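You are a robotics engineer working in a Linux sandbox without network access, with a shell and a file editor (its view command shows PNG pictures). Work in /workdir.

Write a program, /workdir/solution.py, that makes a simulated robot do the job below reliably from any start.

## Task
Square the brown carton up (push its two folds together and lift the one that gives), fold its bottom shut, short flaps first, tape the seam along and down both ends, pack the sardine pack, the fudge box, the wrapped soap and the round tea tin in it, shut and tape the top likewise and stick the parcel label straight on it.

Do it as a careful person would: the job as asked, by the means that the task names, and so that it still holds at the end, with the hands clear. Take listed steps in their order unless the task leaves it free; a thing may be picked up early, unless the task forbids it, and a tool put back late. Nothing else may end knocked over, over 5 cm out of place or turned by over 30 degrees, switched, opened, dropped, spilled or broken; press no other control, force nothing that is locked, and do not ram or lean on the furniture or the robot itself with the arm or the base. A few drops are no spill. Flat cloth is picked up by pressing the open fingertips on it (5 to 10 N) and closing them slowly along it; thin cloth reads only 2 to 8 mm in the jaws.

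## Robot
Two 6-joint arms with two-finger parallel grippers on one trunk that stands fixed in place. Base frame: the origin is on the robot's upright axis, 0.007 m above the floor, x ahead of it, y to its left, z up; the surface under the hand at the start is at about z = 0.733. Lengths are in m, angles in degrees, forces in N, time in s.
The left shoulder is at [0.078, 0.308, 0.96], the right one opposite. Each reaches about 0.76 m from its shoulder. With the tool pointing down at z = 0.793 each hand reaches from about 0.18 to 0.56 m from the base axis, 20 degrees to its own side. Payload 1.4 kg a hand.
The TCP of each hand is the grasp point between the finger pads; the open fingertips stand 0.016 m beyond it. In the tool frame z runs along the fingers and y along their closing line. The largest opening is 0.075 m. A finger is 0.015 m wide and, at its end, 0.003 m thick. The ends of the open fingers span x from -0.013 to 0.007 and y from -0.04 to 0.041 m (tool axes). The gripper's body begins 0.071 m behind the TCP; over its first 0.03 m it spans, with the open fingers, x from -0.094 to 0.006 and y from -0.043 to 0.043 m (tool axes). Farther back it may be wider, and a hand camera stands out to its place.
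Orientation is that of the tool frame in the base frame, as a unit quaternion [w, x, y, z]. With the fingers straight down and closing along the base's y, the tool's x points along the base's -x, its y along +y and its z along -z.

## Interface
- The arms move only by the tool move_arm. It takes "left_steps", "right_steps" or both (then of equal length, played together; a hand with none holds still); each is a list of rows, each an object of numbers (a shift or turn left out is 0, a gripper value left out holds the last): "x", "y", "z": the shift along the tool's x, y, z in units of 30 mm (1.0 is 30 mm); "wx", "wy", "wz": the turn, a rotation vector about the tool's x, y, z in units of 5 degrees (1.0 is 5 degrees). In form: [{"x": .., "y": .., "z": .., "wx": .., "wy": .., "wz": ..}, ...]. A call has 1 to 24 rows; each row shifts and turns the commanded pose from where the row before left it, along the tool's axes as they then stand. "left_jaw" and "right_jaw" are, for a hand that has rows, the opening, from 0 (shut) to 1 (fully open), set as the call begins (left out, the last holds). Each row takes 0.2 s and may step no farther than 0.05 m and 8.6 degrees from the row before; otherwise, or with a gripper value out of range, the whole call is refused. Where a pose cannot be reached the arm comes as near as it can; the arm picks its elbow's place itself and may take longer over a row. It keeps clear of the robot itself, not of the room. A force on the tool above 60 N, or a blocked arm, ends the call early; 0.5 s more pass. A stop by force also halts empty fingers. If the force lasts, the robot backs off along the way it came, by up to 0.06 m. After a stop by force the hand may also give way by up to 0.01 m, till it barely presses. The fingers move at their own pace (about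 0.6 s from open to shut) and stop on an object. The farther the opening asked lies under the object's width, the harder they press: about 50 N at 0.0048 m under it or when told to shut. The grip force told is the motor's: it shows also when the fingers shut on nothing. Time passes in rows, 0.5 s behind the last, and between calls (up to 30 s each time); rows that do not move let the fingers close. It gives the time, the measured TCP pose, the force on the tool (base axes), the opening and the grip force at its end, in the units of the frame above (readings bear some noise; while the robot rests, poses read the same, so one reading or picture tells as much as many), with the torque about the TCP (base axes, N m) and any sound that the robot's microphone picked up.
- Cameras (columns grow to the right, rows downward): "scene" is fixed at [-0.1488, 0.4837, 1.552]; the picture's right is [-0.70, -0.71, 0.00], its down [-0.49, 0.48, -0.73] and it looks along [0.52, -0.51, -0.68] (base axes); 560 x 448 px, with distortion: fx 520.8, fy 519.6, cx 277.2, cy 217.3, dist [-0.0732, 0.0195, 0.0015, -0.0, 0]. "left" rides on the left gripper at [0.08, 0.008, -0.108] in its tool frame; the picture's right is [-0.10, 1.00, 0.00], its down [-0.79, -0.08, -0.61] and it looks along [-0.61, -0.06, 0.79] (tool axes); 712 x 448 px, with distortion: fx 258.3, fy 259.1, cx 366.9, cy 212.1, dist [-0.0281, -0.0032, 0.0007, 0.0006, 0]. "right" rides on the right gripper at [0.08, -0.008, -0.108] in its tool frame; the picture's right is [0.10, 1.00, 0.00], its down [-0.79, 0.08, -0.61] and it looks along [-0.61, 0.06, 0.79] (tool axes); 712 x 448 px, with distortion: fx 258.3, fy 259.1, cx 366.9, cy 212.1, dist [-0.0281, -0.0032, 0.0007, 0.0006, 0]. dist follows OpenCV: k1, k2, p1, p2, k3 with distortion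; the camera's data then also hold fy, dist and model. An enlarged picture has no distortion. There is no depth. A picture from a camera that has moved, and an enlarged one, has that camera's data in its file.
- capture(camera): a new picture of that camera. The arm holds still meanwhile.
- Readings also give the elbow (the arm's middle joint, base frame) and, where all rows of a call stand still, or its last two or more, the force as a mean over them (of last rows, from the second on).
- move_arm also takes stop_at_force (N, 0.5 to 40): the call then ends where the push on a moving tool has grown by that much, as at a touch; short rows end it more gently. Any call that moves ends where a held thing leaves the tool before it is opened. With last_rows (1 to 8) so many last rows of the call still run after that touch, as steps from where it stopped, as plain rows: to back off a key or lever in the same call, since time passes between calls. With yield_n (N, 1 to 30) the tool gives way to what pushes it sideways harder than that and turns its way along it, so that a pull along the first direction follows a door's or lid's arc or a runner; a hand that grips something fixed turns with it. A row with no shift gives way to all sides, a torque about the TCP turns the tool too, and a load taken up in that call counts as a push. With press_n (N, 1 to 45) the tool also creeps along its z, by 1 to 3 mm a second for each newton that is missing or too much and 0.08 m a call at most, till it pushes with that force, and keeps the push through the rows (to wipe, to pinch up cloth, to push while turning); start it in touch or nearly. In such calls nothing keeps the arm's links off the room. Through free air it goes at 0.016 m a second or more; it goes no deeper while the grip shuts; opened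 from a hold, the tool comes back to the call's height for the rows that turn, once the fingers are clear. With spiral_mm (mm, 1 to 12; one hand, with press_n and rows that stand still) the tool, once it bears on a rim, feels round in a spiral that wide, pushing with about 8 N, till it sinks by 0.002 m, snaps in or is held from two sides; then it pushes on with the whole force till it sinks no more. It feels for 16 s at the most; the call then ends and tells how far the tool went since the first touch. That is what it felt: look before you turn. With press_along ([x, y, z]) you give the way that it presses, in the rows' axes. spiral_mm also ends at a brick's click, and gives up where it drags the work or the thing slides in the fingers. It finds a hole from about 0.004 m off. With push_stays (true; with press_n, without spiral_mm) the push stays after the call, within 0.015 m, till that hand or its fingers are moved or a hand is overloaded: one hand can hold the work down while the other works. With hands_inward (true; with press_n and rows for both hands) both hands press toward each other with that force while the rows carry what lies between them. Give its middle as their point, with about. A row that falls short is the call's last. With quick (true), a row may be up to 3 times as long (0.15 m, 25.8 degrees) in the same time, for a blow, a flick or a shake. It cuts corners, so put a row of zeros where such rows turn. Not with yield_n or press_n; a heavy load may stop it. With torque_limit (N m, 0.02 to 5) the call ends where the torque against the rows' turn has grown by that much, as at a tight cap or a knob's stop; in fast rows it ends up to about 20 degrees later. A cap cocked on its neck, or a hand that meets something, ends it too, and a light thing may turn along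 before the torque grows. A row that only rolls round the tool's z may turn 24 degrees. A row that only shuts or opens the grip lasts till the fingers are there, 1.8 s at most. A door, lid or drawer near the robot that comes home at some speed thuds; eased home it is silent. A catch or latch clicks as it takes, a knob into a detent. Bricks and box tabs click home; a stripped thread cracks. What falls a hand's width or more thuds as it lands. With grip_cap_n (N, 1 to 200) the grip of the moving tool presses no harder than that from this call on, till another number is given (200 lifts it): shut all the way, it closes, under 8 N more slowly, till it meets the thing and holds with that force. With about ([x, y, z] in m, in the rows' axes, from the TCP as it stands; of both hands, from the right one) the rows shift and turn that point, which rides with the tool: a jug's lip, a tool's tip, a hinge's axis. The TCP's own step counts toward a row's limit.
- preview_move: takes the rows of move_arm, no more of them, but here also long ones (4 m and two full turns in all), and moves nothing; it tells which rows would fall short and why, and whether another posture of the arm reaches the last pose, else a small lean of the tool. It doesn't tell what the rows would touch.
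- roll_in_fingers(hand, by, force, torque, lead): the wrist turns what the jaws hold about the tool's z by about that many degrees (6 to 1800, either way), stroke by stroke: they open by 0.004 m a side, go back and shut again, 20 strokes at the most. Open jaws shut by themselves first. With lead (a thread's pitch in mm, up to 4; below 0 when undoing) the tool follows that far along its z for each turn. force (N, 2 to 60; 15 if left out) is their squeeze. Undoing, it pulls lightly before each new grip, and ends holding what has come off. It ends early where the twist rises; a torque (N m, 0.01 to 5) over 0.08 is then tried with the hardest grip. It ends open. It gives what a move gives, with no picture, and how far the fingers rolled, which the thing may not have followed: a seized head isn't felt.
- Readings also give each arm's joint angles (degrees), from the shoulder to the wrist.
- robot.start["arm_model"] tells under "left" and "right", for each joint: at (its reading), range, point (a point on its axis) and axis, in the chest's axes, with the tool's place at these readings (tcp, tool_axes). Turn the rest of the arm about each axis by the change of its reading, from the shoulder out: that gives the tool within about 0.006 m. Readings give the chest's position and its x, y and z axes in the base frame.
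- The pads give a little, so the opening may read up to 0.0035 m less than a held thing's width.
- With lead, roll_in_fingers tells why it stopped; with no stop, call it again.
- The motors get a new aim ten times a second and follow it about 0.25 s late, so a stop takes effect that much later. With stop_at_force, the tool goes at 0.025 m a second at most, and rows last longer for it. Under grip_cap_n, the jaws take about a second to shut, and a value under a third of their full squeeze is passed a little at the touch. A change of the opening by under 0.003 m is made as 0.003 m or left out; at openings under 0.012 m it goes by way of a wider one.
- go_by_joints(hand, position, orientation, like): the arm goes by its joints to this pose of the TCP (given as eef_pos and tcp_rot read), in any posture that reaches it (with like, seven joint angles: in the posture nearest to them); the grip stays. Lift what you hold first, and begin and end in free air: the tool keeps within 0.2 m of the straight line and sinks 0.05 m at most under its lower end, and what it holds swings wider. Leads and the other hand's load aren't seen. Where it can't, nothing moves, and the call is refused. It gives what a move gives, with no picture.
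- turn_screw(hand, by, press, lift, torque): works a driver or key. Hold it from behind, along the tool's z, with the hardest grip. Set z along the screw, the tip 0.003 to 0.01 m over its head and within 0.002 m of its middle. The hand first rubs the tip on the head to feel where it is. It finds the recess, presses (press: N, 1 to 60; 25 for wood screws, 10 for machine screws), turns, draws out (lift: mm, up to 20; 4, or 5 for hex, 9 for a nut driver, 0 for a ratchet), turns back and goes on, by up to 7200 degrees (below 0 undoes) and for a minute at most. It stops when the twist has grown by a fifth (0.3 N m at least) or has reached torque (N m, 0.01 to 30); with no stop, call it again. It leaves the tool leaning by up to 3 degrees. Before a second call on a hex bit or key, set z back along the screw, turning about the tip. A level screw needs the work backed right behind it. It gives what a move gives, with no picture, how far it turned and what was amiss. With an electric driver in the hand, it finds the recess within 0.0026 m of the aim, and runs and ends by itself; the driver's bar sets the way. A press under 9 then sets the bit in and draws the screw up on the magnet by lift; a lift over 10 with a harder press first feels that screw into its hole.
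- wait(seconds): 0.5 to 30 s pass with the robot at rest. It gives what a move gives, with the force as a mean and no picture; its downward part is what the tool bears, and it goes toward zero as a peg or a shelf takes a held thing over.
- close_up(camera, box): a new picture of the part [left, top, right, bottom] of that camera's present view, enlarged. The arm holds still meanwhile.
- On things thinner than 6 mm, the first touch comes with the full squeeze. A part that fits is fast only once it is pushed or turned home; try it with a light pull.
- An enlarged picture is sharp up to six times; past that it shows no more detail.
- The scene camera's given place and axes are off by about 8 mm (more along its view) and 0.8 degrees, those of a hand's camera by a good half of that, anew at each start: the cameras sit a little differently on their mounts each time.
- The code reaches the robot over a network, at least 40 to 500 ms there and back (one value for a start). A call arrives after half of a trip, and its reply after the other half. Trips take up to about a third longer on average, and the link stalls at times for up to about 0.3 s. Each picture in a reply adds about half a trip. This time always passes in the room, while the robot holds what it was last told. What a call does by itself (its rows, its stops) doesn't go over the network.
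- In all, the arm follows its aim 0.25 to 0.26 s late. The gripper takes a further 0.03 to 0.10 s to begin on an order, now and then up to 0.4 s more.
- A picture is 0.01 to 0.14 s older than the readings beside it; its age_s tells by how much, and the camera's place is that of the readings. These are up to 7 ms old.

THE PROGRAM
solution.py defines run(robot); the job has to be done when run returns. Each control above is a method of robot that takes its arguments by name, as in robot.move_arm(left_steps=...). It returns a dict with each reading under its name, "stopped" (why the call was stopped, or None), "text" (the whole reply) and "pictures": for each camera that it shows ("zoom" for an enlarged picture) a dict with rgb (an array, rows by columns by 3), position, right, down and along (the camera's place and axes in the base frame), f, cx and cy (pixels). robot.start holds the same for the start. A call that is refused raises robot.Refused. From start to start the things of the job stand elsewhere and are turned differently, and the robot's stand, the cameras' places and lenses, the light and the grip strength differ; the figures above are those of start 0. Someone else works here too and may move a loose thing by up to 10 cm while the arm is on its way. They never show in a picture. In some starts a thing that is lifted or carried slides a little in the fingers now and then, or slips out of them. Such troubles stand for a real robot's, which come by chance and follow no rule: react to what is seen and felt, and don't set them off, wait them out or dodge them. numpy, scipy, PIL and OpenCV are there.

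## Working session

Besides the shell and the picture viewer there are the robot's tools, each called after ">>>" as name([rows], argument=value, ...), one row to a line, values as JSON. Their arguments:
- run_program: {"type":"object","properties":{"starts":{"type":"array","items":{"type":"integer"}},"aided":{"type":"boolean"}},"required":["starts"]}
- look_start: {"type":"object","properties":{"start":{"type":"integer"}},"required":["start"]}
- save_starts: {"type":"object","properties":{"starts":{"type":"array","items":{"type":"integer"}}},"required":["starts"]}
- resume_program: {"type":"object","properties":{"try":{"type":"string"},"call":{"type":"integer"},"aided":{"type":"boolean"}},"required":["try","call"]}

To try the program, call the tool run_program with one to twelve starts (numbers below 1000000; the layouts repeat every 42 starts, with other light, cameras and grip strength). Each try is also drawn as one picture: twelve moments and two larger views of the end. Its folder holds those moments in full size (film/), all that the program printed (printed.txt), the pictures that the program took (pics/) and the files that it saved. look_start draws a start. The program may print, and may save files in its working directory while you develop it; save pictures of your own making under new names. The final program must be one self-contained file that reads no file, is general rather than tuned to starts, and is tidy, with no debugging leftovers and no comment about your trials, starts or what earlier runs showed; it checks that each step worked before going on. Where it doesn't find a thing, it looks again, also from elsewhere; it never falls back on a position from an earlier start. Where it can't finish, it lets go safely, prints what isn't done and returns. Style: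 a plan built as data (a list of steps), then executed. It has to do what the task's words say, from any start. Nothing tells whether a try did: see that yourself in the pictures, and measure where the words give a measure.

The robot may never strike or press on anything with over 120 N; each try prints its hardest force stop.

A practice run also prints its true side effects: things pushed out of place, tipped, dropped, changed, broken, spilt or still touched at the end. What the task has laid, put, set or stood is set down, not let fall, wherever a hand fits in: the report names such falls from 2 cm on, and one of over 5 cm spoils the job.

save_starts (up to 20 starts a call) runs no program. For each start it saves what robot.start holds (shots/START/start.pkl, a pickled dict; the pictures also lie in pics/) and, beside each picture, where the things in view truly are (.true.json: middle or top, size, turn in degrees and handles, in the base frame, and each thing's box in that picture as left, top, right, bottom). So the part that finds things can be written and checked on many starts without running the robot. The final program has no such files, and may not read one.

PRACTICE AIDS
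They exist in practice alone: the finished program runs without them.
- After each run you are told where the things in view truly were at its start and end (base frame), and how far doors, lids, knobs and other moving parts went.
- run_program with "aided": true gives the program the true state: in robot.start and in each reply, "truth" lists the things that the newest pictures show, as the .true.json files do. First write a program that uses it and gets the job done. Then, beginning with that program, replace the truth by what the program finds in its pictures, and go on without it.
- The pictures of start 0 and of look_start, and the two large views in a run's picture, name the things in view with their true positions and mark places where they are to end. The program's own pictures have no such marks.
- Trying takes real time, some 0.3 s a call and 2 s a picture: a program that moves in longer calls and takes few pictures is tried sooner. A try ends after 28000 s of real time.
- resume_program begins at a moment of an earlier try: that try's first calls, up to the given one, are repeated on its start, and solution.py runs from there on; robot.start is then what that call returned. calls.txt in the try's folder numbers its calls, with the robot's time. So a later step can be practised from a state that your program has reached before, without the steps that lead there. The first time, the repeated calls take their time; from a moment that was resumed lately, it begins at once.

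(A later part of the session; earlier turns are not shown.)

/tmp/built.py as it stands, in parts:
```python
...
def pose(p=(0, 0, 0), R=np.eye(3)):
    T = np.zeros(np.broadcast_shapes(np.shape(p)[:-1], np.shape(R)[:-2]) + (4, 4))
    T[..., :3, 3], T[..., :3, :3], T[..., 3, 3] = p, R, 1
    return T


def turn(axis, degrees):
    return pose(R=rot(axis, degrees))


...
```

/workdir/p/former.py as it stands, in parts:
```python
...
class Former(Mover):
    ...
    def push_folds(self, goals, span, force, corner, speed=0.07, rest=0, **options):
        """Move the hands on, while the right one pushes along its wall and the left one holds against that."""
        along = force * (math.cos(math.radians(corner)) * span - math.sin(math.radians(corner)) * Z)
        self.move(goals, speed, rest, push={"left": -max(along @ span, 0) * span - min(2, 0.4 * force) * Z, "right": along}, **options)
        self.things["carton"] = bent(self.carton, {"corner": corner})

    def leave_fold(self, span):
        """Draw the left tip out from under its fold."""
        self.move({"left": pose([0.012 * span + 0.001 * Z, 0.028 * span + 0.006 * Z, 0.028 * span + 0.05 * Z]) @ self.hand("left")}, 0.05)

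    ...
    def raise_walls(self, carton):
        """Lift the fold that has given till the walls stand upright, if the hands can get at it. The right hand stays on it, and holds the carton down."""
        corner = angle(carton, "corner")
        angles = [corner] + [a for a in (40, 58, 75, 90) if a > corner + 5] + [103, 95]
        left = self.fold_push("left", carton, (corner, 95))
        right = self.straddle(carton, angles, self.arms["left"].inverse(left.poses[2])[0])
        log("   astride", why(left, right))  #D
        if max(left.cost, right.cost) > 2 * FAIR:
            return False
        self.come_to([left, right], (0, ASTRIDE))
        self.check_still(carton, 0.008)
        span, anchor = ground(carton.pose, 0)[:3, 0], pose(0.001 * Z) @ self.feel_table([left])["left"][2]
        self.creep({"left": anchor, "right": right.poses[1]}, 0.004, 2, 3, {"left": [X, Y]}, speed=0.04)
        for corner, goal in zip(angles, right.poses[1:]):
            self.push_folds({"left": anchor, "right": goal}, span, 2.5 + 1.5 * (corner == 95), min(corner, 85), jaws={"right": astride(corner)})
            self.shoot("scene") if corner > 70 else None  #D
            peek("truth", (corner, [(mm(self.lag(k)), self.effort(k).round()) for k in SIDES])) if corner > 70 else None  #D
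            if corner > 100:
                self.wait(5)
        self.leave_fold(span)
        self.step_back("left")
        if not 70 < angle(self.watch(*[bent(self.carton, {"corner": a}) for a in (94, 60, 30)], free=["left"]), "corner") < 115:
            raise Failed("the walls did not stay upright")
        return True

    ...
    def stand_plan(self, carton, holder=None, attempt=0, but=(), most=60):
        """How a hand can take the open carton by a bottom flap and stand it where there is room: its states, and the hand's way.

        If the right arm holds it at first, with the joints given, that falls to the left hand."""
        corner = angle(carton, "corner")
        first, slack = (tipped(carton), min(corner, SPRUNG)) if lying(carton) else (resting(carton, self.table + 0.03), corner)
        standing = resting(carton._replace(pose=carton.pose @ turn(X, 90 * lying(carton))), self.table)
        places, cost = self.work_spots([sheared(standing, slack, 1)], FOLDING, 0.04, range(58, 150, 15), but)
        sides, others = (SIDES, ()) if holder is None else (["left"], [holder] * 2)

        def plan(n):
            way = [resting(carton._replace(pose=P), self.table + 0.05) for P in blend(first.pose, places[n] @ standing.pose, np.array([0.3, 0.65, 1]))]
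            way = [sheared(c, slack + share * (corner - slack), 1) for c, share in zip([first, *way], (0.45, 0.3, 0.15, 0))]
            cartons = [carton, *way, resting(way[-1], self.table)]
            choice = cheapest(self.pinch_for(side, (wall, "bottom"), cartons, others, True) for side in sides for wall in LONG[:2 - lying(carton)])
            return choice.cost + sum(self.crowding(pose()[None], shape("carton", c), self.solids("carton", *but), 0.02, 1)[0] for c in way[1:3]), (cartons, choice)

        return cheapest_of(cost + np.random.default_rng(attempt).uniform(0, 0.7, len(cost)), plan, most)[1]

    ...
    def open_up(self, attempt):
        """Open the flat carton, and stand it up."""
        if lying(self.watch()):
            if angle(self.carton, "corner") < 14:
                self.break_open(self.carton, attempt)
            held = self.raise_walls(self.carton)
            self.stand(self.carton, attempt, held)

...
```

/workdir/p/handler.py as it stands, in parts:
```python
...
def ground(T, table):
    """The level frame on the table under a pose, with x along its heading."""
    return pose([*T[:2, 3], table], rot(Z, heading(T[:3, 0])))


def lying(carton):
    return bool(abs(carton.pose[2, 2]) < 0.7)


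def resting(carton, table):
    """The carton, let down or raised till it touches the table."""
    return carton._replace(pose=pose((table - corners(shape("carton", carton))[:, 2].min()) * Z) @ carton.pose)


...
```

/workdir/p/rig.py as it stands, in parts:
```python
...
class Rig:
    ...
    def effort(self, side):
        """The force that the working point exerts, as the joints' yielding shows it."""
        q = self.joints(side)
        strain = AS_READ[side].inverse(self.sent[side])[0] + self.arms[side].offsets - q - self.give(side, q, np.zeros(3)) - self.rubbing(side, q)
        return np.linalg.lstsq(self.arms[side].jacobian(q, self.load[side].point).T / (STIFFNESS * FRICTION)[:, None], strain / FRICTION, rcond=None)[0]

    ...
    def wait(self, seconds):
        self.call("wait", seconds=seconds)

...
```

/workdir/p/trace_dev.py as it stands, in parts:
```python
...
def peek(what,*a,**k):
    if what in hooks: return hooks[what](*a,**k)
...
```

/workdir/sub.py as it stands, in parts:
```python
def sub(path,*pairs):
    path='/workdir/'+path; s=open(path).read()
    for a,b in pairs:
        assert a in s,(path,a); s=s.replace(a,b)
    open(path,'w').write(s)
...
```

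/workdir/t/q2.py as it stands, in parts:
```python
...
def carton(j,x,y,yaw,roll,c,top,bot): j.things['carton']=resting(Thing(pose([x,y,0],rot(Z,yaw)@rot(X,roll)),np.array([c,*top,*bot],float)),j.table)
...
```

```bash
cd /workdir; cat p/survey.py; cat p/job.py
```

```text
from planner import *

# ---------------------------------------------------------------- finding the things

BENCH = (-0.1, 0.95, -1.0, 0.65)
SEEN, SURE = 0.3, 0.45


class Surveyor(Planner):
    """Finds the things, and uses the flat carton to true up the arms and the cameras."""

    def __init__(self, robot):
        super().__init__(robot)
        self.home, self.free = {}, None

    def blockers(self, *but):
        """All that may hide something from a camera, besides the arms."""
        held = [moved(self.hand(side), shape(load.name, load.thing)) for side, load in self.load.items() if load.name not in (None, *but)]
        return sum(held, TRUNK[:1] + self.solids(*but))

    def look(self, cameras=CAMERAS, around=None):
        return [self.view(self.shoot(camera, around)) for camera in cameras]

    def calibration_poses(self, side, middle, count):
        """Postures that see the flat carton and between them tell most about the arm's trim."""
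        poses = viewpoints(side, middle, (0.3, 0.38, 0.46), (40, 52, 64, 78))
        Q, margin = self.arms[side].inverse(poses)
        Q = Q[(margin > 10) & (np.abs(Q[:, 4]) < 1.2) & (poses[:, 2, 3] > self.table + 0.16) & (poses[:, 0, 3] > 0.15)]
        Q = Q[self.cramp(side, Q, Stage(None, OPEN, self.solids(), other=self.joints(OTHER[side])), 0.05).max(-1) == 0]
        Q = Q[::len(Q) // 150 + 1]
        effects = np.array([trim_effect(Shot(side, None, {side: q}, None), self.trim) / np.repeat([0.002, 0.006], 3)[:, None] for q in Q])
        known, chosen = np.diag(TRIM_SPREAD ** -2), []
        for _ in range(count if len(Q) else 0):
            options = known + np.swapaxes(effects, 1, 2) @ effects
            n = np.argmax(np.linalg.slogdet(options)[1])
            known, effects[n] = options[n], 0
            chosen.append(Q[n])
        return chosen

    def solve_trim(self, shots):
        """Set the trim, the flat carton's pose and the table's height so that the shots agree. Gives the share that do."""
        carton, first_table = self.things["carton"], self.table
        for spans in ((45, 20, 12, 6, 4), (12, 6, 4)):
            solids, measures = shape("carton", carton), []
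            for shot in shots:
                view = self.view(shot)
                view.doubt = np.linalg.cholesky(view.doubt @ view.doubt.T + np.diag(np.repeat([0.008, 0.02], 3) ** 2))
                result = fit([view], lambda _: solids, [0], [1], self.blockers("carton"), spans=spans)
                peek("fit", "carton", [view], result.eyes, solids, result.match) if len(spans) == 3 else None  #D
                if result.match > 0.55 and result.count > 50:
                    firmness = result.grasp[0] + np.linalg.inv(view.doubt @ view.doubt.T)
                    measures.append((shot, inv(carton.pose) @ result.eyes[0], np.linalg.inv(firmness) + np.diag(np.repeat([0.001, 0.003], 3) ** 2)))
            if len(measures) < len(shots) / 2:
                return 0.0
            scales = [np.linalg.inv(np.linalg.cholesky(doubt)) for _, _, doubt in measures]

            def placed(v):
                return pose(carton.pose[:3, 3] + v[-4:-1], rot(Z, v[-1]) @ carton.pose[:3, :3])

            def misses(v):
                rows = np.array([S @ offset(trimmed_eye(shot, v), placed(v) @ eye) for S, (shot, eye, _) in zip(scales, measures)])
                return np.r_[v[:-4] / TRIM_SPREAD, (rows / (1 + (rows ** 2).sum(1, keepdims=True) / 12) ** 0.35).ravel()]

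            solution = least_squares(misses, np.r_[self.trim, np.zeros(4)], x_scale=np.r_[TRIM_SPREAD, 0.01, 0.01, 0.01, 1], ftol=1e-3)
            self.set_trim(solution.x[:-4], np.linalg.inv(solution.jac[:, :-4].T @ solution.jac[:, :-4]))
            self.table += solution.x[-2]
            self.things["carton"] = carton = carton._replace(pose=placed(solution.x))
        self.things["leaflet"] = Thing(pose((self.table - first_table) * Z) @ self.things["leaflet"].pose)
        log("trim", mm(self.trim), "table", mm(self.table), "chi", (solution.fun[len(TRIM_SPREAD):].reshape(-1, 6) ** 2).sum(1).round(), len(shots))  #D
        return ((solution.fun[len(TRIM_SPREAD):].reshape(-1, 6) ** 2).sum(1) < 12).sum() / len(shots)

    def overview(self, attempt):
        """Raise both hands, look over the bench, and give the three shots."""
        target = np.array([0.45, (-0.2, -0.35, -0.05)[attempt % 3], self.table])
        for side in SIDES:
            self.lookout(side, target, 0.55, 0.25 - 0.1 * (attempt % 2))
        shots = [self.shoot(camera) for camera in CAMERAS]
        for shot in shots:
            self.greys[shot.camera].append(View(shot.picture, pose(), None).grey)
        return shots

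    def calibrate(self, attempt):
        self.set_trim(0 * TRIM_SPREAD, np.diag(TRIM_SPREAD ** 2))
        self.things, self.aim = {}, {side: self.joints(side) for side in SIDES}
        shots = self.overview(attempt)
        views = [self.view(shot) for shot in shots]
        seen = search("carton", views, stances("carton", self.table), BENCH, self.blockers(), lift=0.008)
        peek("seen", self, "carton", views, seen)  #D
        level, B = stances("carton", self.table)[0], seen.thing.pose
        carton = level._replace(pose=pose(B[:3, 3], rot(Z, heading(B[:3, 0])) @ level.pose[:3, :3]))
        around = corners(shape("carton", carton))
        stand = search_leaflet(views, around[:, 2].min(), around.mean(0), self.blockers())
        peek("seen", self, "leaflet", views, stand)  #D
        if min(seen.score, stand.score) < SEEN:
            raise Failed("the flat carton or its leaflet is not in sight")
        self.table, self.things = around[:, 2].min(), {"carton": carton, "leaflet": stand.thing}
        shots.append(self.shoot("scene", around))
        for side in SIDES:
            rest = self.arms[side].forward(self.aim[side])
            left = self.calibration_poses(side, around.mean(0), 8)
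            while left:
                q = left.pop(int(np.argmin(np.linalg.norm(left - self.aim[side], axis=1))))
                self.go(side, self.arms[side].forward(q))
                shots.append(self.shoot(side))
                self.greys[side].append(View(shots[-1].picture, pose(), None).grey)
            self.go(side, rest)
        shots += [self.shoot("scene", around), self.shoot("left")]
        if self.solve_trim(shots) < 0.75:
            raise Failed("the pictures of the flat carton disagree")
        self.aim = {side: self.aim[side] + self.arms[side].offsets for side in SIDES}
        self.survey([self.view(shot) for shot in shots[:3] + shots[3::2]])

    def survey(self, views):
        """Find all the things, and take the part of the table that they span as the room to work in."""
        self.things["leaflet"] = refit("leaflet", views, self.things["leaflet"], self.blockers("leaflet")).thing
        for name in ("feeder", "tape gun", *GOODS):
            seen = search(name, views[:3] + views[4:-1], stances(name, self.table), BENCH, self.blockers(name))
            seen = refit(name, views, seen.thing, self.blockers(name), spans=(12, 6, 4))
            peek("seen", self, name, views, seen)  #D
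            self.things[name] = seen.thing if seen.score > SURE else self.hunt(name, seen)
            for view in views:
                view.shares.clear()
        self.home = dict(self.things)
        feet = corners([solid for solid in self.solids() if solid.colour])
        self.free = cv2.convexHull(feet[feet[:, 2] < self.table + 0.02, :2].astype(np.float32))[:, 0].astype(float)

    def hunt(self, name, best=None):
        """Look for a thing from one place after another, all over the bench, for a better sighting than the best so far."""
        best = best or Sighting(self.things[name], 0, None, None)
        places = [(0.42, 0.1), (0.45, -0.6), (0.42, -0.25), (0.42, 0.35), (0.15, -0.75), (0.7, -0.1)]
        for x, y in [best.thing.pose[:2, 3]] + sorted(places, key=lambda place: np.linalg.norm(place - best.thing.pose[:2, 3])):
            side = SIDES[int(y < 0)]
            self.lookout(side, np.array([x, y, self.table]), 0.4, -1)
            views = self.look((side, "scene"))
            seen = search(name, views, stances(name, self.table), BENCH, self.blockers(name))
            peek("seen", self, name, views, seen)  #D
            best = max(best, seen, key=lambda s: s.score)
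            if best.score > SURE:
                break
        if best.score < SEEN:
            raise Failed(f"the {name} is nowhere in sight")
        return best.thing
from labeller import *

# ---------------------------------------------------------------- the plan

# A step also counts as failed if things lie so oddly that a reckoning has no answer.
MISHAPS = Failed, ArithmeticError, LookupError, TypeError, ValueError


class Job(Labeller):
    """Carries out the steps, and gets over mishaps."""

    def carefully(self, action, *arguments):
        """Do something that may fail without ending the job."""
        try:
            action(*arguments)
        except MISHAPS as failure:
            print(f"  And {failure}.")
            log("  AND" if isinstance(failure, Failed) else "CRASH", failure)  #D

    def set_down(self):
        """If the hands carry the carton, lower it onto the table."""
        carriers = [side for side in SIDES if self.load[side].weight and not self.load[side].name]
        if carriers:
            landed = resting(self.carton, self.table)
            down, self.things["carton"] = landed.pose @ inv(self.carton.pose), landed
            self.load.update({side: Load() for side in carriers})
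            self.move({side: down @ self.hand(side) for side in carriers}, 0.04, push=self.push)

    def draw_back(self, side):
        """Let go of all but what the hand is meant to carry, and raise it a little."""
        load = self.load[side] = self.load[side]._replace(point=TIP)
        if load.name in SQUEEZE and self.opening(side) < 0.012:
            fallen = stances(load.name, self.table)[0]._replace(form=load.thing.form)
            self.things[load.name] = fallen._replace(pose=ground(self.hand(side) @ load.thing.pose, 0) @ fallen.pose)
            self.load[side] = Load()
        self.ease(side)
        if not load.name and 0.001 < self.opening(side) < 0.07:
            self.grip(side, max(0.04, self.opening(side) + 0.015))
        self.move({side: self.drawn_back(side, self.hand(side), 0.05)}, 0.08)

    def recover(self):
        """After a mishap: free both hands, take them away, and see how the carton stands and where a fallen gun lies."""
        self.mishaps.append({side: self.arms[side].forward(self.aim[side]) for side in SIDES})
        self.carefully(self.wait, 2)
        fallen = self.load["right"].weight and self.load["right"].name in ("tape gun", None) and self.opening("right") < 0.012
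        self.carefully(self.set_down)
        for side in sorted(SIDES, key=lambda side: not self.load[side].name):
            self.carefully(self.draw_back, side)
        if self.home:
            for side in SIDES + SIDES[:1]:
                self.carefully(self.step_back, side)
            self.carefully(self.find_carton)
        if fallen:
            self.carefully(self.find_gun)

    def put_away(self, side):
        """Set down what the hand still holds."""
        load = self.load[side]
        if load.name == "tape gun":
            self.return_gun(0)
        elif load.name == "label":
            self.lay_label(0)
        elif load.name:
            self.check_held(side)
            load = self.load[side]
            good = load.thing._replace(pose=ground(self.hand(side), self.table) @ load.grip @ load.thing.pose)
            self.put(side, self.setting_down(load.name, good))
        self.step_back(side)

    def carry_out(self, plan):
        """Gives the steps that could not be done."""
        n, failures = 0, [0] * len(plan)
        n = peek("start") or 0  #D
        while n < len(plan) and max(failures) < TRIES:
            step = plan[n]
            try:
                self.review()
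                for side in SIDES:
                    if self.load[side].name in GOODS:
                        self.put_away(side)
                step.action(self, failures[n], *step.arguments)
                if failures[n]:
                    self.wariness, self.mishaps = 0.0, []
                n += 1
                if peek("checkpoint", self, n, step.action.__name__): return []  #D
            except MISHAPS as failure:
                print(f"Could not {step.what}: {failure}.")
                if peek("failed", self, n, step.action.__name__, failure): return []  #D
                failures[n] += 1
                self.recover()
                n -= step.back * (failures[n] < TRIES)
        for side in SIDES if self.home else ():
            self.carefully(self.put_away, side)
        return plan[n:]


# A step is passed over if its result holds already. When it fails, the work goes on so many steps further back.
Step = namedtuple("Step", "what action arguments back", defaults=((), 0))
TRIES = 6

PLAN = [
    Step("find the things", Job.calibrate),
    Step("lay the tape gun clear of the flat carton", Job.clear_fold),
    Step("lay the flat carton handy", Job.lay_handy),
    Step("open the carton and stand it up", Job.open_up, back=2),
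    Step("square the carton", Job.square, back=1),
    Step("crease the short bottom flaps", Job.crease_short, ["bottom"]),
    Step("set the carton handy for folding", Job.set_handy, [2.5], back=1),
    Step("fold the short bottom flaps", Job.fold_short, ["bottom"], back=2),
    Step("fold the long bottom flaps", Job.fold_long, ["bottom"], back=2),
    Step("set the carton handy for taping", Job.set_for_taping, ["bottom"], back=1),
    Step("tape the bottom", Job.tape, ["bottom"], back=1),
    Step("put the tape gun back", Job.return_gun),
    Step("turn the carton over", Job.turn_over),
    *[Step(f"pack the {name}", Job.pack, [name]) for name in GOODS],
    Step("set the carton handy for folding", Job.set_handy),
    Step("crease the short top flaps", Job.crease_short, ["top"], back=1),
    Step("fold the short top flaps", Job.fold_short, ["top"], back=2),
    Step("fold the long top flaps", Job.fold_long, ["top"], back=3),
    Step("set the carton handy for taping", Job.set_for_taping, ["top"], back=1),
    Step("tape the top", Job.tape, ["top"], back=1),
    Step("put the tape gun back", Job.return_gun),
    Step("take the label", Job.take_label),
    Step("lay the label on the carton", Job.lay_label, back=1),
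    Step("press the label down", Job.press_label),
]


def run(robot):
    left = Job(robot).carry_out(PLAN)
    print("Not done: " + "; ".join(step.what for step in left) + "." if left else "The parcel is packed, taped and labelled.")
```

```bash
cd /workdir; cat g.sh; for d in runs/12[4-9]_* runs/130_*; do r=$(basename $d | cut -d_ -f1); s=$(basename $d | sed 's/.*start//'); echo -n "$r $s "; W=300 ./g.sh $r $s 0 600 2>/dev/null | grep -A1 -m1 " (95 " | sed 's/top \[[^]]*\]//g; s/bot \[[^]]*\]//g; s/ERR.*//; s/roll [0-9]* pitch [-0-9]*//' | tr '\n' ' ' | cut -c1-260; echo; done | grep "(95" | tail -50
```

```text
#!/bin/bash
# g.sh RUN START FROM TO : log lines of these calls
awk -v a=$3 -v b=$4 '$1>=a && $1<=b' /workdir/runs/$1_start$2/log.txt | sed 's/  */ /g' | cut -c1-${W:-200}
127 31 119 (95 (([1 -3 1] [0 -1 -2]) ([0 3 3] [-1 0 -2]))) TRUE [360 -173 88] yaw 90  c 98   124 seen carton 0.78/0.78 316 [360 -174 89] yaw 89  c 99    
127 32 140 (95 (([3 -9 1] [3 -6 -7]) ([-3 3 -1] [-0 2 -4]))) TRUE [484 -111 90] yaw 98  c 93   146 seen carton 0.87/0.87 284 [485 -113 88] yaw 98  c 93    
127 33 208 (95 (([1 -1 0] [0 -0 -1]) ([2 1 0] [0 1 -3]))) TRUE [487 -241 88] yaw 82  c 97   213 seen carton 0.72/0.72 316 [486 -242 90] yaw 82  c 97    
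127 34 221 (95 (([-1 -0 -1] [0 -1 -2]) ([-4 4 0] [1 1 -3]))) TRUE [427 -237 89] yaw 79  c 98   226 seen carton 0.84/0.84 401 [427 -240 89] yaw 79  c 98    
127 35 172 (95 (([-3 -0 -1] [-0 -0 -1]) ([-1 1 -1] [0 1 -5]))) TRUE [478 -256 93] yaw 80  c 98   177 seen carton 0.84/0.84 389 [478 -256 91] yaw 81  c 97    
127 36 149 (95 (([-7 -3 -1] [-0 -1 -0]) ([-3 1 -1] [0 1 -5]))) TRUE [507 -117 91] yaw 79  c 97   154 seen carton 0.82/0.82 355 [510 -119 89] yaw 80  c 98    
127 37 142 (95 (([-0 -0 0] [-0 -0 -1]) ([-2 3 3] [-1 1 -3]))) TRUE [482 -44 88] yaw 100  c 98   147 seen carton 0.83/0.83 295 [484 -44 89] yaw 100  c 99    
127 38 203 (95 (([-4 2 -1] [-0 -1 -2]) ([-0 0 1] [-0 -0 -3]))) TRUE [456 -184 88] yaw 77  c 99   208 seen carton 0.85/0.85 361 [459 -185 89] yaw 77  c 100    
127 39 264 (95 (([1 -10 2] [2 -6 -7]) ([1 2 2] [0 1 -2]))) TRUE [423 -132 88] yaw 86  c 91   269 seen carton 0.83/0.83 244 [421 -130 90] yaw 87  c 91    
127 40 238 (95 (([-3 -1 1] [0 -2 -3]) ([1 1 2] [0 1 -5]))) TRUE [385 -228 86] yaw 82  c 97   243 seen carton 0.80/0.80 281 [385 -229 87] yaw 82  c 97    
127 41 272 (95 (([2 -11 1] [5 -9 -11]) ([1 2 3] [0 1 -4]))) TRUE [399 -194 91] yaw 83  c 103   277 seen carton 0.79/0.79 300 [402 -197 91] yaw 83  c 104    
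128 109 289 (95 (([-2 -2 0] [-0 -1 -2]) ([-2 4 0] [-0 1 -4]))) TRUE [548 -304 88] yaw 87  c 96   294 seen carton 0.73/0.73 287 [547 -302 89] yaw 88  c 96    
128 43 165 (95 (([-4 -1 -1] [-1 -1 -2]) ([0 -1 2] [-0 0 -4]))) TRUE [399 -286 90] yaw 63  c 97   170 seen carton 0.86/0.86 425 [399 -285 90] yaw 63  c 97    
128 45 208 (95 (([2 -12 1] [3 -7 -7]) ([1 -1 -0] [0 0 -4]))) TRUE [393 -277 88] yaw 74  c 93   213 seen carton 0.78/0.78 402 [394 -280 87] yaw 74  c 93    
128 62 196 (95 (([3 -3 1] [0 -1 -2]) ([1 3 1] [0 1 -4]))) TRUE [401 -106 89] yaw 88  c 97   201 seen carton 0.81/0.81 256 [401 -108 89] yaw 87  c 97    
128 63 269 (95 (([-2 -0 -0] [0 -1 -2]) ([-1 4 5] [-3 0 -1]))) TRUE [437 -282 87] yaw 74  c 99   274 seen carton 0.75/0.75 331 [439 -283 88] yaw 74  c 99    
128 64 114 (95 (([-1 0 0] [-0 -0 -1]) ([-0 2 6] [-2 -0 -2]))) TRUE [393 -171 85] yaw 86  c 97   119 seen carton 0.91/0.91 457 [393 -174 86] yaw 86  c 98    
128 65 143 (95 (([6 -13 2] [4 -7 -8]) ([-4 0 -1] [-1 0 -3]))) TRUE [455 -124 88] yaw 105  c 93   148 seen carton 0.82/0.82 244 [457 -127 88] yaw 105  c 93    
128 66 284 (95 (([-0 -1 1] [-0 -1 -1]) ([-1 1 3] [-1 0 -3]))) TRUE [329 -383 92] yaw 78  c 97   289 seen carton 0.80/0.80 264 [326 -378 90] yaw 80  c 95    
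128 69 181 (95 (([-0 -4 1] [0 -1 -2]) ([-1 3 2] [-0 1 -3]))) TRUE [449 -216 87] yaw 75  c 96   186 seen carton 0.79/0.79 320 [448 -217 89] yaw 74  c 96    
128 77 214 (95 (([-1 1 -2] [-0 0 -1]) ([1 1 2] [1 1 -4]))) TRUE [472 -257 91] yaw 83  c 99   219 seen carton 0.86/0.86 451 [474 -258 90] yaw 83  c 99    
128 78 148 (95 (([1 -2 0] [0 -1 -2]) ([1 2 4] [0 1 -3]))) TRUE [497 -127 89] yaw 83  c 97   153 seen carton 0.81/0.81 333 [498 -129 89] yaw 83  c 96    
129 108 401 (95 (([-1 -1 0] [-1 1 -0]) ([3 2 4] [1 1 -3]))) TRUE [352 -421 86] yaw 69  c 95   406 seen carton 0.86/0.86 308 [350 -420 90] yaw 69  c 95    
129 110 257 (95 (([1 -1 1] [0 -1 -2]) ([1 0 -0] [0 1 -4]))) TRUE [561 -189 90] yaw 86  c 96   262 seen carton 0.80/0.80 291 [562 -191 89] yaw 86  c 96    
129 42 185 (95 (([1 -1 1] [0 -1 -2]) ([-3 4 1] [-1 0 -2]))) TRUE [396 -190 88] yaw 91  c 98   190 seen carton 0.69/0.69 292 [398 -192 88] yaw 91  c 99    
129 44 240 (95 (([-0 -0 0] [0 -1 -2]) ([0 2 5] [-0 0 -2]))) TRUE [340 -182 88] yaw 88  c 97   245 seen carton 0.77/0.77 227 [341 -179 88] yaw 87  c 97    
129 46 136 (95 (([0 -10 1] [1 -6 -6]) ([-2 2 0] [0 2 -5]))) TRUE [379 -158 90] yaw 87  c 94   141 seen carton 0.79/0.79 281 [380 -157 90] yaw 86  c 94    
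129 47 215 (95 (([-2 -4 0] [0 -2 -3]) ([2 0 1] [-0 1 -4]))) TRUE [455 -229 91] yaw 80  c 96   220 seen carton 0.85/0.85 429 [457 -228 90] yaw 80  c 96    
129 48 163 (95 (([-1 1 -0] [-0 -0 -1]) ([2 -1 2] [-0 0 -3]))) TRUE [415 -290 90] yaw 73  c 99   168 seen carton 0.85/0.85 422 [417 -290 89] yaw 74  c 99    
129 49 242 (95 (([0 -1 1] [-0 -0 -1]) ([1 3 1] [1 1 -4]))) TRUE [447 -283 88] yaw 87  c 97   247 seen carton 0.80/0.80 261 [448 -283 88] yaw 87  c 97    
129 50 259 (95 (([3 -12 1] [2 -8 -9]) ([-1 4 2] [1 3 -5]))) TRUE [350 -172 87] yaw 90  c 92   264 seen carton 0.78/0.78 259 [350 -173 88] yaw 90  c 94    
129 55 165 (95 (([1 0 0] [-0 0 -1]) ([1 3 2] [-1 1 -2]))) TRUE [438 -189 89] yaw 80  c 99   170 seen carton 0.77/0.77 305 [437 -188 91] yaw 80  c 99    
129 61 179 (95 (([5 -14 2] [4 -10 -12]) ([-1 2 4] [-1 0 -3]))) TRUE [395 -124 87] yaw 90  c 94   184 seen carton 0.68/0.68 291 [389 -101 86] yaw 91  c 82    
130 151 267 (95 (([-1 -1 0] [-0 -0 -1]) ([-3 -3 4] [-1 0 -3]))) TRUE [528 -312 85] yaw 94  c 97   272 seen carton 0.80/0.80 329 [526 -316 87] yaw 94  c 98    
130 51 141 (95 (([-1 -1 0] [-0 -0 -2]) ([-0 2 2] [-0 1 -4]))) TRUE [446 -115 87] yaw 90  c 96   146 seen carton 0.76/0.76 272 [444 -113 87] yaw 89  c 95    
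130 52 187 (95 (([1 -8 1] [3 -6 -8]) ([-6 2 -1] [-1 1 -4]))) TRUE [459 -121 91] yaw 101  c 93   192 seen carton 0.83/0.83 216 [462 -125 89] yaw 100  c 94    
130 53 112 (95 (([-1 -2 0] [-0 -1 -2]) ([-4 2 0] [-1 0 -3]))) TRUE [507 -109 86] yaw 98  c 95   117 seen carton 0.82/0.82 245 [506 -106 87] yaw 98  c 95    
130 54 145 (95 (([-0 -0 0] [-0 -0 -2]) ([-2 2 3] [-2 1 -3]))) TRUE [462 -297 85] yaw 88  c 97   150 seen carton 0.79/0.79 368 [465 -298 88] yaw 88  c 98    
130 56 115 (95 (([-0 -1 0] [-0 -1 -2]) ([0 4 1] [-0 0 -1]))) TRUE [401 -96 87] yaw 92  c 94   120 seen carton 0.33/0.33 261 [380 18 90] yaw 96  c 32    
130 58 163 (95 (([-1 -0 -1] [0 -1 -1]) ([-1 1 3] [-0 1 -4]))) TRUE [502 -202 88] yaw 59  c 97   168 seen carton 0.75/0.75 358 [502 -203 88] yaw 59  c 97    
130 59 163 (95 (([1 -1 1] [-0 0 -0]) ([-1 3 2] [-1 1 -3]))) TRUE [393 -213 86] yaw 93  c 98   168 seen carton 0.80/0.80 271 [391 -211 87] yaw 92  c 98    
130 70 143 (95 (([0 -1 1] [0 -1 -2]) ([-2 3 2] [1 2 -5]))) TRUE [387 -137 90] yaw 87  c 98   148 seen carton 0.78/0.78 280 [387 -139 90] yaw 87  c 99    
130 72 216 (95 (([0 -1 1] [0 -1 -2]) ([0 -4 0] [-1 -0 -4]))) TRUE [457 -223 93] yaw 96  c 101   221 seen carton 0.76/0.76 282 [461 -228 90] yaw 96  c 102    
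130 85 174 (95 (([0 -1 1] [-0 0 -0]) ([1 -3 3] [-1 1 -3]))) TRUE [409 -294 88] yaw 64  c 98   179 seen carton 0.89/0.89 427 [404 -285 89] yaw 69  c 97    
130 87 209 (95 (([-1 -2 0] [-1 0 -0]) ([-3 2 1] [-1 1 -4]))) TRUE [392 -277 89] yaw 75  c 97   214 seen carton 0.80/0.80 280 [392 -280 89] yaw 75  c 97    
```

```bash
cd /workdir; W=200 ./g.sh 130 56 129 250 | sed 's/top \[[^]]*\]//g; s/bot \[[^]]*\]//g'; cat p/mover.py
```

```text
131 at failure TRUE [386 -38 109] yaw 95 roll 90 pitch 12 c 34  
143 seen carton 0.41/0.41 361 [388 -50 94] yaw 94 roll 89 pitch 3 c 37   ERR [3 -12 -15] -1.5 [3 -2 6 2 0 -1 -2 1 -4]
148 seen carton 0.36/0.36 382 [380 26 95] yaw 94 roll 90 pitch 0 c 31   ERR [-5 64 -13] -1.2 [-3 -2 -1 1 1 0 -1 0 1]
153 seen carton 0.63/0.63 482 [388 -36 99] yaw 95 roll 90 pitch 8 c 33   ERR [3 2 -10] -0.8 [-1 -7 -2 1 1 -0 -4 0 -1]
156 STEP 2 clear_fold | sim 243 wall 358 cpu 60
159 opening spot [0.43 -0.24 80] False
159 STEP 3 lay_handy | sim 243 wall 362 cpu 61
165 seen carton 0.83/0.83 498 [386 -36 104] yaw 95 roll 90 pitch 11 c 34   ERR [1 1 -4] 0.1 [-0 -3 -3 2 1 -4 -3 1 0]
165 astride ((l 0.8) (r 0.1))
171 seen carton 0.83/0.83 158 [386 -40 106] yaw 95 roll 90 pitch 12 c 35   ERR [1 -2 -3] 0.2 [1 -1 -1 3 1 -4 -1 2 -0]
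173 table felt (([4 -4 4] [0 -0 -2]))
179 (75 (([2 -0 1] [0 -0 -1]) ([11 1 16] [0 0 -0]))) TRUE [385 -38 109] yaw 95 roll 90 pitch 11 c 34  
181 (90 (([1 -1 1] [0 -0 -1]) ([11 4 20] [0 0 -0]))) TRUE [385 -38 109] yaw 95 roll 90 pitch 11 c 34  
183 (103 (([-2 -1 0] [-0 -0 -1]) ([12 6 18] [1 1 -2]))) TRUE [385 -38 109] yaw 95 roll 90 pitch 11 c 34  
186 (95 (([1 0 1] [0 -0 -1]) ([16 7 26] [0 0 0]))) TRUE [385 -38 109] yaw 95 roll 90 pitch 11 c 34  
191 seen carton 0.76/0.76 310 [385 -39 108] yaw 95 roll 90 pitch 12 c 35   ERR [-0 -1 -1] 0.1 [1 -1 -2 3 2 -3 -0 2 1]
191 FAILED open_up the walls did not stay upright (open_up:384 raise_walls:288)
194 at failure TRUE [385 -38 109] yaw 95 roll 90 pitch 11 c 34  
206 seen carton 0.81/0.81 468 [384 -39 111] yaw 96 roll 90 pitch 11 c 34   ERR [-1 -2 2] 0.3 [1 -0 -0 3 2 -1 1 1 1]
209 STEP 2 clear_fold | sim 308 wall 413 cpu 67
212 opening spot [0.43 -0.24 80] False
212 STEP 3 lay_handy | sim 308 wall 418 cpu 68
218 seen carton 0.81/0.81 470 [385 -40 110] yaw 96 roll 90 pitch 11 c 34   ERR [-1 -2 2] 0.3 [1 -0 0 3 2 -1 1 1 0]
218 astride ((l 1.2) (r 0.2))
224 seen carton 0.85/0.85 177 [386 -36 111] yaw 95 roll 90 pitch 11 c 33   ERR [1 1 2] -0.4 [-1 -0 -0 4 2 -1 0 1 0]
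226 table felt (([7 -4 4] [1 -2 -5]))
232 (75 (([8 -9 2] [4 -7 -8]) ([1 1 7] [-0 0 -1]))) TRUE [385 -38 109] yaw 95 roll 90 pitch 11 c 34  
234 (90 (([8 -9 2] [4 -7 -8]) ([2 3 10] [0 -0 0]))) TRUE [385 -38 109] yaw 95 roll 90 pitch 11 c 34  
236 (103 (([8 -9 2] [4 -7 -8]) ([2 3 11] [0 -0 0]))) TRUE [385 -38 109] yaw 95 roll 90 pitch 11 c 34  
239 (95 (([8 -9 2] [4 -7 -8]) ([2 4 10] [0 -1 0]))) TRUE [385 -38 109] yaw 95 roll 90 pitch 11 c 34  
244 seen carton 0.79/0.79 332 [385 -38 111] yaw 95 roll 90 pitch 11 c 34   ERR [-0 -0 2] 0.1 [0 -1 -0 3 2 -0 1 0 1]
244 FAILED open_up the walls did not stay upright (open_up:384 raise_walls:288)
247 at failure TRUE [385 -38 109] yaw 95 roll 90 pitch 12 c 34  
from handler import *

# ---------------------------------------------------------------- picking and placing the goods

SQUEEZE = {"sardine pack": 9.2, "fudge box": 8.4, "wrapped soap": 11, "tea tin": 13, "tape gun": 200}

# Where the jaws take the gun's handle, in the gun's frame.
GUN_HOLD = pose([-0.186, 0.031, 0])

# A thing to be moved: the grips that will do and the level frames where it may end, each with their costs;
# the height to come down from; and the solids that hem the hand in there, which has to be put up with.
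Errand = namedtuple("Errand", "name grips prefer goals costs rise fence", defaults=(None, None, 0.06, []))


def level_frames(name, thing):
    """Frames where a thing is held, with z up and y along a way in which the jaws may close on it; and its half sizes in them."""
    if name == "tape gun":
        return (thing.pose @ GUN_HOLD)[None], np.array([0.06, 0.011, 0.029])
    solid = shape(name, thing)[0]
    up = int(np.abs(solid.pose[2, :3]).argmax())
    across, along = sorted(set(range(3)) - {up}, key=lambda k: solid.half[k])
    yaws = np.arange(0, 360, 20) if solid.sides > 4 and up == 2 else heading(solid.pose[:3, along]) + np.array([0, 180])
    return pose(solid.pose[:3, 3], rot(Z, yaws)), solid.half[[along, across, up]]


def grips_on(half):
    """Tool poses in the level frame of a thing with these half sizes, and what each costs."""
    tilt, off = grid(range(-48, 49, 6), (0, -0.25, 0.25) if half[0] > 0.03 else [0]).T
    turns = rot(Y, 180 + tilt)
    height = np.maximum(half[2] - 0.022, 0.005 - half[2] + 0.008 * np.abs(turns[:, 2]).sum(1))
    return tip_at(np.outer(off * half[0], X) + np.outer(height, Z) + 0.008 * turns[:, :, 2], turns), (tilt / 45) ** 2 + np.abs(off)


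class Mover(Handler):
    """Moves the goods from place to place."""

    def close_look(self, side, name):
        """Find a thing afresh in a hand's camera and the scene's. Gives whether it lies about where it was."""
        thing = self.things[name]
        views = self.look((side, "scene"), corners(shape(name, thing)).mean(0) + 0.15 * grid((-1, 1), (-1, 1), [0]))
        seen = self.find_near(name, views)
        peek("seen", self, name, views, seen)  #D
        if seen.score < SEEN:
            self.things[name] = self.hunt(name)
            return False
        slip = offset(views[0].eye, seen.fit.eyes[0])
        near = apply(views[0].eye @ inv(nudge(0.6 * slip)) @ inv(views[0].eye), seen.thing.pose[:3, 3])
        self.things[name] = seen.thing._replace(pose=pose(np.r_[near[:2], seen.thing.pose[2, 3]], seen.thing.pose[:3, :3]))
        return astray(name, thing, seen.thing) < 0.012

    def pick_plan(self, side, errand):
        """The best way for a hand to take a thing so that it can also put it at one of the goals, if there are any.

        The hand may lean to the side, but not for a frail thing, which would be wedged and crushed."""
        name, grips, prefer = errand[:3]
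        frames, half = level_frames(name, self.things[name])
        if errand.goals is not None:
            pairs = (errand.goals @ grips[:, None]).reshape(-1, 4, 4)
            placing = self.rate(side, self.put_stages(errand, pairs, 2 * half[1]), np.add.outer(prefer, errand.costs).ravel(), 0, 3)
            prefer = np.minimum(placing.reshape(len(grips), -1).min(1), 99) - bool(errand.fence) * min(placing.min(), DOABLE)
        lean, twist = grid((0, -9, 9) if SQUEEZE[name] > 10 else [0], (0, -8, 8) if name == "tape gun" else [0]).T
        leans = pose(np.outer(0.0006 * np.abs(lean), Z), rot(Z, twist) @ rot(X, lean))
        poses = ((frames @ leans[:, None]).reshape(-1, 4, 4) @ grips[:, None]).reshape(-1, 4, 4)
        prefer = np.add.outer(prefer, np.repeat(np.abs(lean) / 6 + np.abs(twist) / 10, len(frames))).ravel()
        opening = min(OPEN, 2 * half[1] + 0.024)
        choice = self.choose(side, [Stage(pose(0.045 * Z) @ poses @ pose(-0.025 * Z), opening, self.solids()), Stage(poses, opening, self.solids(name))], prefer)
        return choice.cost, choice, grips[choice.index // (len(leans) * len(frames))], frames[choice.index % len(frames)], opening

    def put_stages(self, errand, poses, width):
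        return [Stage(pose(up * Z) @ poses, width + 0.008, errand.fence or self.solids(errand.name)) for up in (errand.rise, errand.rise / 2, 0)]

    def push_free(self, name):
        """Push a good that the jaws cannot get round to where there is more room. Gives whether that could be done."""
        solids, ways = shape(name, self.things[name]), rot(Z, np.arange(0, 360, 20)) @ X

        def plan(n):
            line = [*solids[0].pose[:2, 3], self.table + 0.013] - np.outer(np.arange(0, 0.09, 0.002), ways[n])
            behind = tip_at(line[(distance(line, solids[0]) > 0.014).argmax()], ANY_TURN)
            stages = [Stage(pose(0.02 * Z) @ behind @ pose(-0.03 * Z), 0, self.solids()), Stage(behind, 0, self.solids()),
                      Stage(pose(0.064 * ways[n]) @ behind, 0, self.solids(name))]
            choice = cheapest(self.choose(side, stages, 1 + ANY_TURN[:, 2, 2]) for side in SIDES)
            return choice.cost, choice

        choice = cheapest_of(self.crowding(pose(0.05 * ways), solids, self.solids(name), 0.055, 0.03), plan, 8)[1]
        log("   push", name, why(choice), mm(choice.poses[2][:3, 3] - choice.poses[1][:3, 3]))  #D
        if choice.cost > 1.5 * FAIR:
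            return False
        self.make_way(choice)
        self.come_to([choice])
        self.creep({choice.side: choice.poses[1]}, 0.004, 2, 4, speed=0.04)
        self.move({choice.side: choice.poses[2]}, GENTLY)
        self.move({choice.side: self.drawn_back(choice.side, choice.poses[2], 0.07)}, 0.06)
        self.close_look(choice.side, name)
        return True

    def seize(self, side, name, goal, width, squeeze):
        """Lower the open jaws round a thing, and close them on it."""
        self.creep({side: pose(0.034 * (Z - goal[2, 1] * goal[:3, 1])) @ goal}, 0.002, 2, speed=0.08)
        self.creep({side: goal}, 0.003, 3, 4, speed=0.035)
        if np.linalg.norm(self.lag(side) / [0.016, 0.016, 0.008 if name in GOODS else 0.012]) > 1:
            log("   lag", mm(self.lag(side)), self.effort(side).round(), mm(self.point(side) - self.table * Z))  #D
            raise Failed(f"the fingers met something on their way to the {name}")
        if abs(self.grip(side, 0, squeeze) - width) > 0.011:
            raise Failed(f"the jaws missed the {name}")
        log("   gripped", name, mm(self.opening(side)), mm(width), self.reply[side + "_gripper_force"])  #D

    def take(self, errand, sides=SIDES):
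        """Pick a thing up with the hand that is best for the errand. Gives that hand."""
        name = errand.name
        for left in range(5)[::-1]:
            cost, choice, grip, frame, opening = cheapest(self.pick_plan(side, errand) for side in sides)
            log("   pick", name, why(choice))  #D
            if cost > 1.5 * FAIR and sides == SIDES and left > 2 and self.push_free(name):
                continue
            side = choice.side
            self.make_way(choice)
            self.come_to([choice], [opening])
            if self.close_look(side, name):
                break
        else:
            raise Failed(f"the {name} does not stay where it was seen")
        frames, half = level_frames(name, self.things[name])
        found = frames[gap(frames, frame)[1].argmin()]
        goal = found @ inv(frame) @ choice.poses[1]
        self.seize(side, name, goal, 2 * half[1], SQUEEZE[name])
        self.hold(side, name, self.things[name]._replace(pose=inv(found @ grip) @ self.things[name].pose), grip)
        self.move({side: self.drawn_back(side, goal, 0.07)}, 0.06)
        log("   lifted", mm(self.opening(side)), self.reply[side + "_gripper_force"])  #D
        self.check_held(side)
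        return side

    def put_plan(self, side, errand):
        return self.choose(side, self.put_stages(errand, errand.goals @ self.load[side].grip, self.opening(side)), errand.costs)

    def put(self, side, errand):
        """Set what the hand holds down at the best of the errand's goals."""
        choice, width = self.put_plan(side, errand), self.opening(side)
        log("   put", errand.name, why(choice), mm(errand.goals[choice.index][:3, 3]))  #D
        self.make_way(choice)
        self.come_to([choice], [None])
        for up in (*np.linspace(errand.rise, 0.016, int(errand.rise / 0.035) + 1)[1:], 0):
            if up:
                self.creep({side: pose(up * Z) @ choice.poses[2]}, 0.003, 2, 4, {side: Z}, speed=0.06)
            else:
                self.move({side: choice.poses[2]}, GENTLY, push={side: -2.5 * Z})
            log("     down", mm(up), mm(self.lag(side)), self.effort(side).round())  #D
            if self.lag(side)[2] < (-0.008 if up else -0.015) - 0.0015 * self.load[side].weight or self.opening(side) < 0.012:
                self.move({side: choice.poses[0]}, 0.08)
                raise Failed(f"the {errand.name} did not get down to its place")
        self.release(side, width + 0.011)
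        self.creep({side: choice.poses[1::-1]}, 0.012, 3, 6, speed=0.08, grip_cap_n=200)

    def free_spots(self, name, thing, keep_off=(), handy=1.0, but=None):
        """Level frames for a thing on the table, the best first, and what each costs for lack of room and for being unhandy for the right arm."""
        half = level_frames(name, thing)[1]
        x, y, yaw = grid(np.arange(0.2, 0.6, 0.025), np.arange(-0.6, 0.45, 0.025), range(0, 180, 45)).T
        spots = pose(np.c_[x, y, np.full(len(x), self.table + half[2])], rot(Z, yaw))
        reach = {side: np.linalg.norm((np.r_[spots, [thing.pose]][:, :3, 3] - SHOULDER[side])[:, :2], axis=1) for side in SIDES}
        own, other = ((np.maximum(0, np.abs(reach[side] - 0.34) - 0.1) / 0.03) ** 2 for side in (SIDES if thing.pose[1, 3] > -0.1 else SIDES[::-1]))
        cost = self.crowding(spots, [Solid(pose(), half)], self.solids(name, but) + list(keep_off), 0.055, 0.002) + 2 * np.hypot(x - thing.pose[0, 3], y - thing.pose[1, 3])
        cost += (handy * np.clip((reach["right"] - 0.42) / 0.04, 0, 1.5) ** 2 + np.minimum(own, other + other[-1] + 5))[:-1] + (np.maximum(0, 0.28 - x) / 0.03) ** 2
        best = np.argsort(cost)[:200]
        spots = np.array([spots[best], spots[best] @ turn(Z, 180)])
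        taking = self.rate("right", [Stage(spots @ pose((0.025 - half[2]) * Z, rot(Y, 162)), OPEN, self.solids(name, but, *["carton"] * lying(self.carton)))], stay=0)
        cost = cost[best] + handy * np.minimum(taking.reshape(2, -1).min(0) / FAIR, 1)
        best = np.argsort(cost)[:30]
        return np.concatenate(spots[:, best]), np.tile(cost[best], 2)

    def setting_down(self, name, thing, keep_off=(), handy=1.0):
        """The errand of setting a good on a free spot."""
        spots, costs = self.free_spots(name, thing, keep_off, handy)
        return Errand(name, *grips_on(level_frames(name, thing)[1]), spots, costs - costs[0])

    def shift_aside(self, name, keep_off=(), handy=1.0):
        errand = self.setting_down(name, self.things[name], keep_off, handy)
        if keep_off and gap(errand.goals[0], self.things[name].pose)[0] < 0.012:
            return
        side = self.take(errand)
        self.put(side, errand)
        self.close_look(side, name)
        self.step_back()

    def make_room(self, zone, *keep_off):
        """Move the goods that reach into a solid out of it."""
        for name in GOODS:
            balls = balls_round(shape(name, self.things[name]), pose())
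            if (distance(balls[:, :3], zone) < balls[:, 3]).any():
                self.shift_aside(name, [solid._replace(half=np.subtract(solid.half, 0.02)) for solid in (zone, *keep_off)])
```

```bash
cd /workdir; cat sub.py; cat > e1.py <<'EOF'
from sub import *
sub('p/former.py',
("""                self.wait(5)
        self.leave_fold(span)
""", """                self.wait(5)
        self.push_folds({"left": anchor, "right": goal}, span, np.clip(8.5 + self.effort("right")[2], 4, 8), 85, rest=2)
        peek("truth", ("held", [(mm(self.lag(k)), self.effort(k).round()) for k in SIDES]))  #D
        self.leave_fold(span)
"""),
("""        standing = resting(carton._replace(pose=carton.pose @ turn(X, 90 * lying(carton))), self.table)
""", """        standing = resting(carton._replace(pose=ground(carton.pose, 0) @ turn(X, 180)), self.table)
"""),
("""            held = self.raise_walls(self.carton)
""", """            held = abs(self.carton.pose[2, 0]) < 0.07 and attempt % 3 < 2 and self.raise_walls(self.carton)
"""))
EOF
PYTHONPATH=. python3 e1.py; grep -n "held = \|standing = resting\|8.5 + self" p/former.py; W=220 ./g.sh 130 59 765 845 | sed 's/top \[[^]]*\]//g; s/bot \[[^]]*\]//g'
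```

```text
def sub(path,*pairs):
    path='/workdir/'+path; s=open(path).read()
    for a,b in pairs:
        assert a in s,(path,a); s=s.replace(a,b)
    open(path,'w').write(s)
def cut(path,a,b,new=''):
    path='/workdir/'+path; s=open(path).read(); i=s.index(a); j=s.index(b,i) if b else len(s); open(path,'w').write(s[:i]+new+s[j:])
174:        standing = resting(bent(self.carton, {"corner": 90})._replace(pose=self.carton.pose @ turn(X, 90)), self.table)
285:        self.push_folds({"left": anchor, "right": goal}, span, np.clip(8.5 + self.effort("right")[2], 4, 8), 85, rest=2)
353:        standing = resting(carton._replace(pose=ground(carton.pose, 0) @ turn(X, 180)), self.table)
386:            held = abs(self.carton.pose[2, 0]) < 0.07 and attempt % 3 < 2 and self.raise_walls(self.carton)
769 seen fudge box 0.82/0.82 77 [440 -121 26] 117 ERR [-2 -6 3] 0.1 [-0.03]
769 seen wrapped soap 0.62/0.62 60 [437 -244 24] 119 ERR [-1 -6 -8] -1.5 [0.02]
769 seen sardine pack 0.52/0.52 82 [488 -220 19] 124 ERR [4 -4 -0] 3 [-0.04]
769 STEP 16 pack | sim 1087 wall 1395 cpu 152
775 seen carton 0.79/0.79 406 [423 -191 50] yaw 120 roll 1 pitch 0 c 89   ERR [-4 -0 -1] -0.3 [-1 1 -0 -2 0 0 -0 0 -0]
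778 pack tea tin 0.843
778 pick tea tin ((r 0.8))
784 seen tea tin 0.43/0.60 63 [381 90 20] 135 ERR [-5 2 2] 0 [-0.09]
790 gripped tea tin 49 46 12.8
791 lifted 49 13.5
794 held tea tin 0.654 30 [2 0 -2] [-0 -1 0] (ERR [-2 1 4])
795 call move_arm stopped in row 7 (right hand): the held thing left the tool; the commanded pose is now the measured one ()
795 strain right:(129 19) 11
795 FAILED pack stopped in row 7 (right hand): the held thing left the tool; the commanded pose is now the measured one (pack:88 come_to:184 go:183 play:159)
798 at failure TRUE [426 -191 51] yaw 120 roll 0 pitch 0 c 90  
810 seen carton 0.84/0.84 496 [423 -191 51] yaw 119 roll 0 pitch 0 c 89   ERR [-3 -0 1] -0.5 [-1 0 0 -2 -1 0 -0 0 -0]
816 seen carton 0.83/0.83 497 [423 -191 50] yaw 119 roll 0 pitch 0 c 89   ERR [-3 -0 -1] -0.5 [-1 0 0 -3 -1 0 -0 0 -0]
818 seen fudge box 0.78/0.78 93 [441 -116 26] 117 ERR [-1 -1 2] 0.2 [-0.02]
818 seen tea tin 0.00/0.02 46 [493 -224 27] 135 ERR [121 -179 8] 0 [-0.09]
818 seen wrapped soap 0.68/0.68 65 [438 -238 22] 121 ERR [0 0 -9] 0.1 [0.03]
818 seen sardine pack 0.52/0.52 77 [484 -214 22] 120 ERR [-0 2 3] -0.8 [-0.02]
824 seen tea tin 0.22/0.25 48 [301 -956 20] 165 ERR [-71 -911 1] 0 [-0]
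827 seen tea tin 0.13/0.20 34 [351 -32 19] 118 ERR [-21 13 1] 0 [-0.01]
830 seen tea tin 0.21/0.24 48 [296 -976 20] 165 ERR [-76 -931 1] 0 [0.01]
833 seen tea tin 0.17/0.20 31 [450 -937 20] 0 ERR [78 -892 1] -0 [-0.01]
836 seen tea tin 0.00/0.03 92 [780 112 20] 30 ERR [408 157 1] -0 [-0]
839 seen tea tin 0.20/0.21 30 [598 -985 20] 165 ERR [226 -940 1] 0 [-0.02]
842 seen tea tin 0.18/0.22 48 [295 -1.01e+03 20] 165 ERR [-77 -965 1] 0 [0.02]
842 FAILED pack the tea tin is nowhere in sight (pack:77 hunt:141)
845 at failure TRUE [427 -191 51] yaw 120 roll 0 pitch 0 c 90  
```

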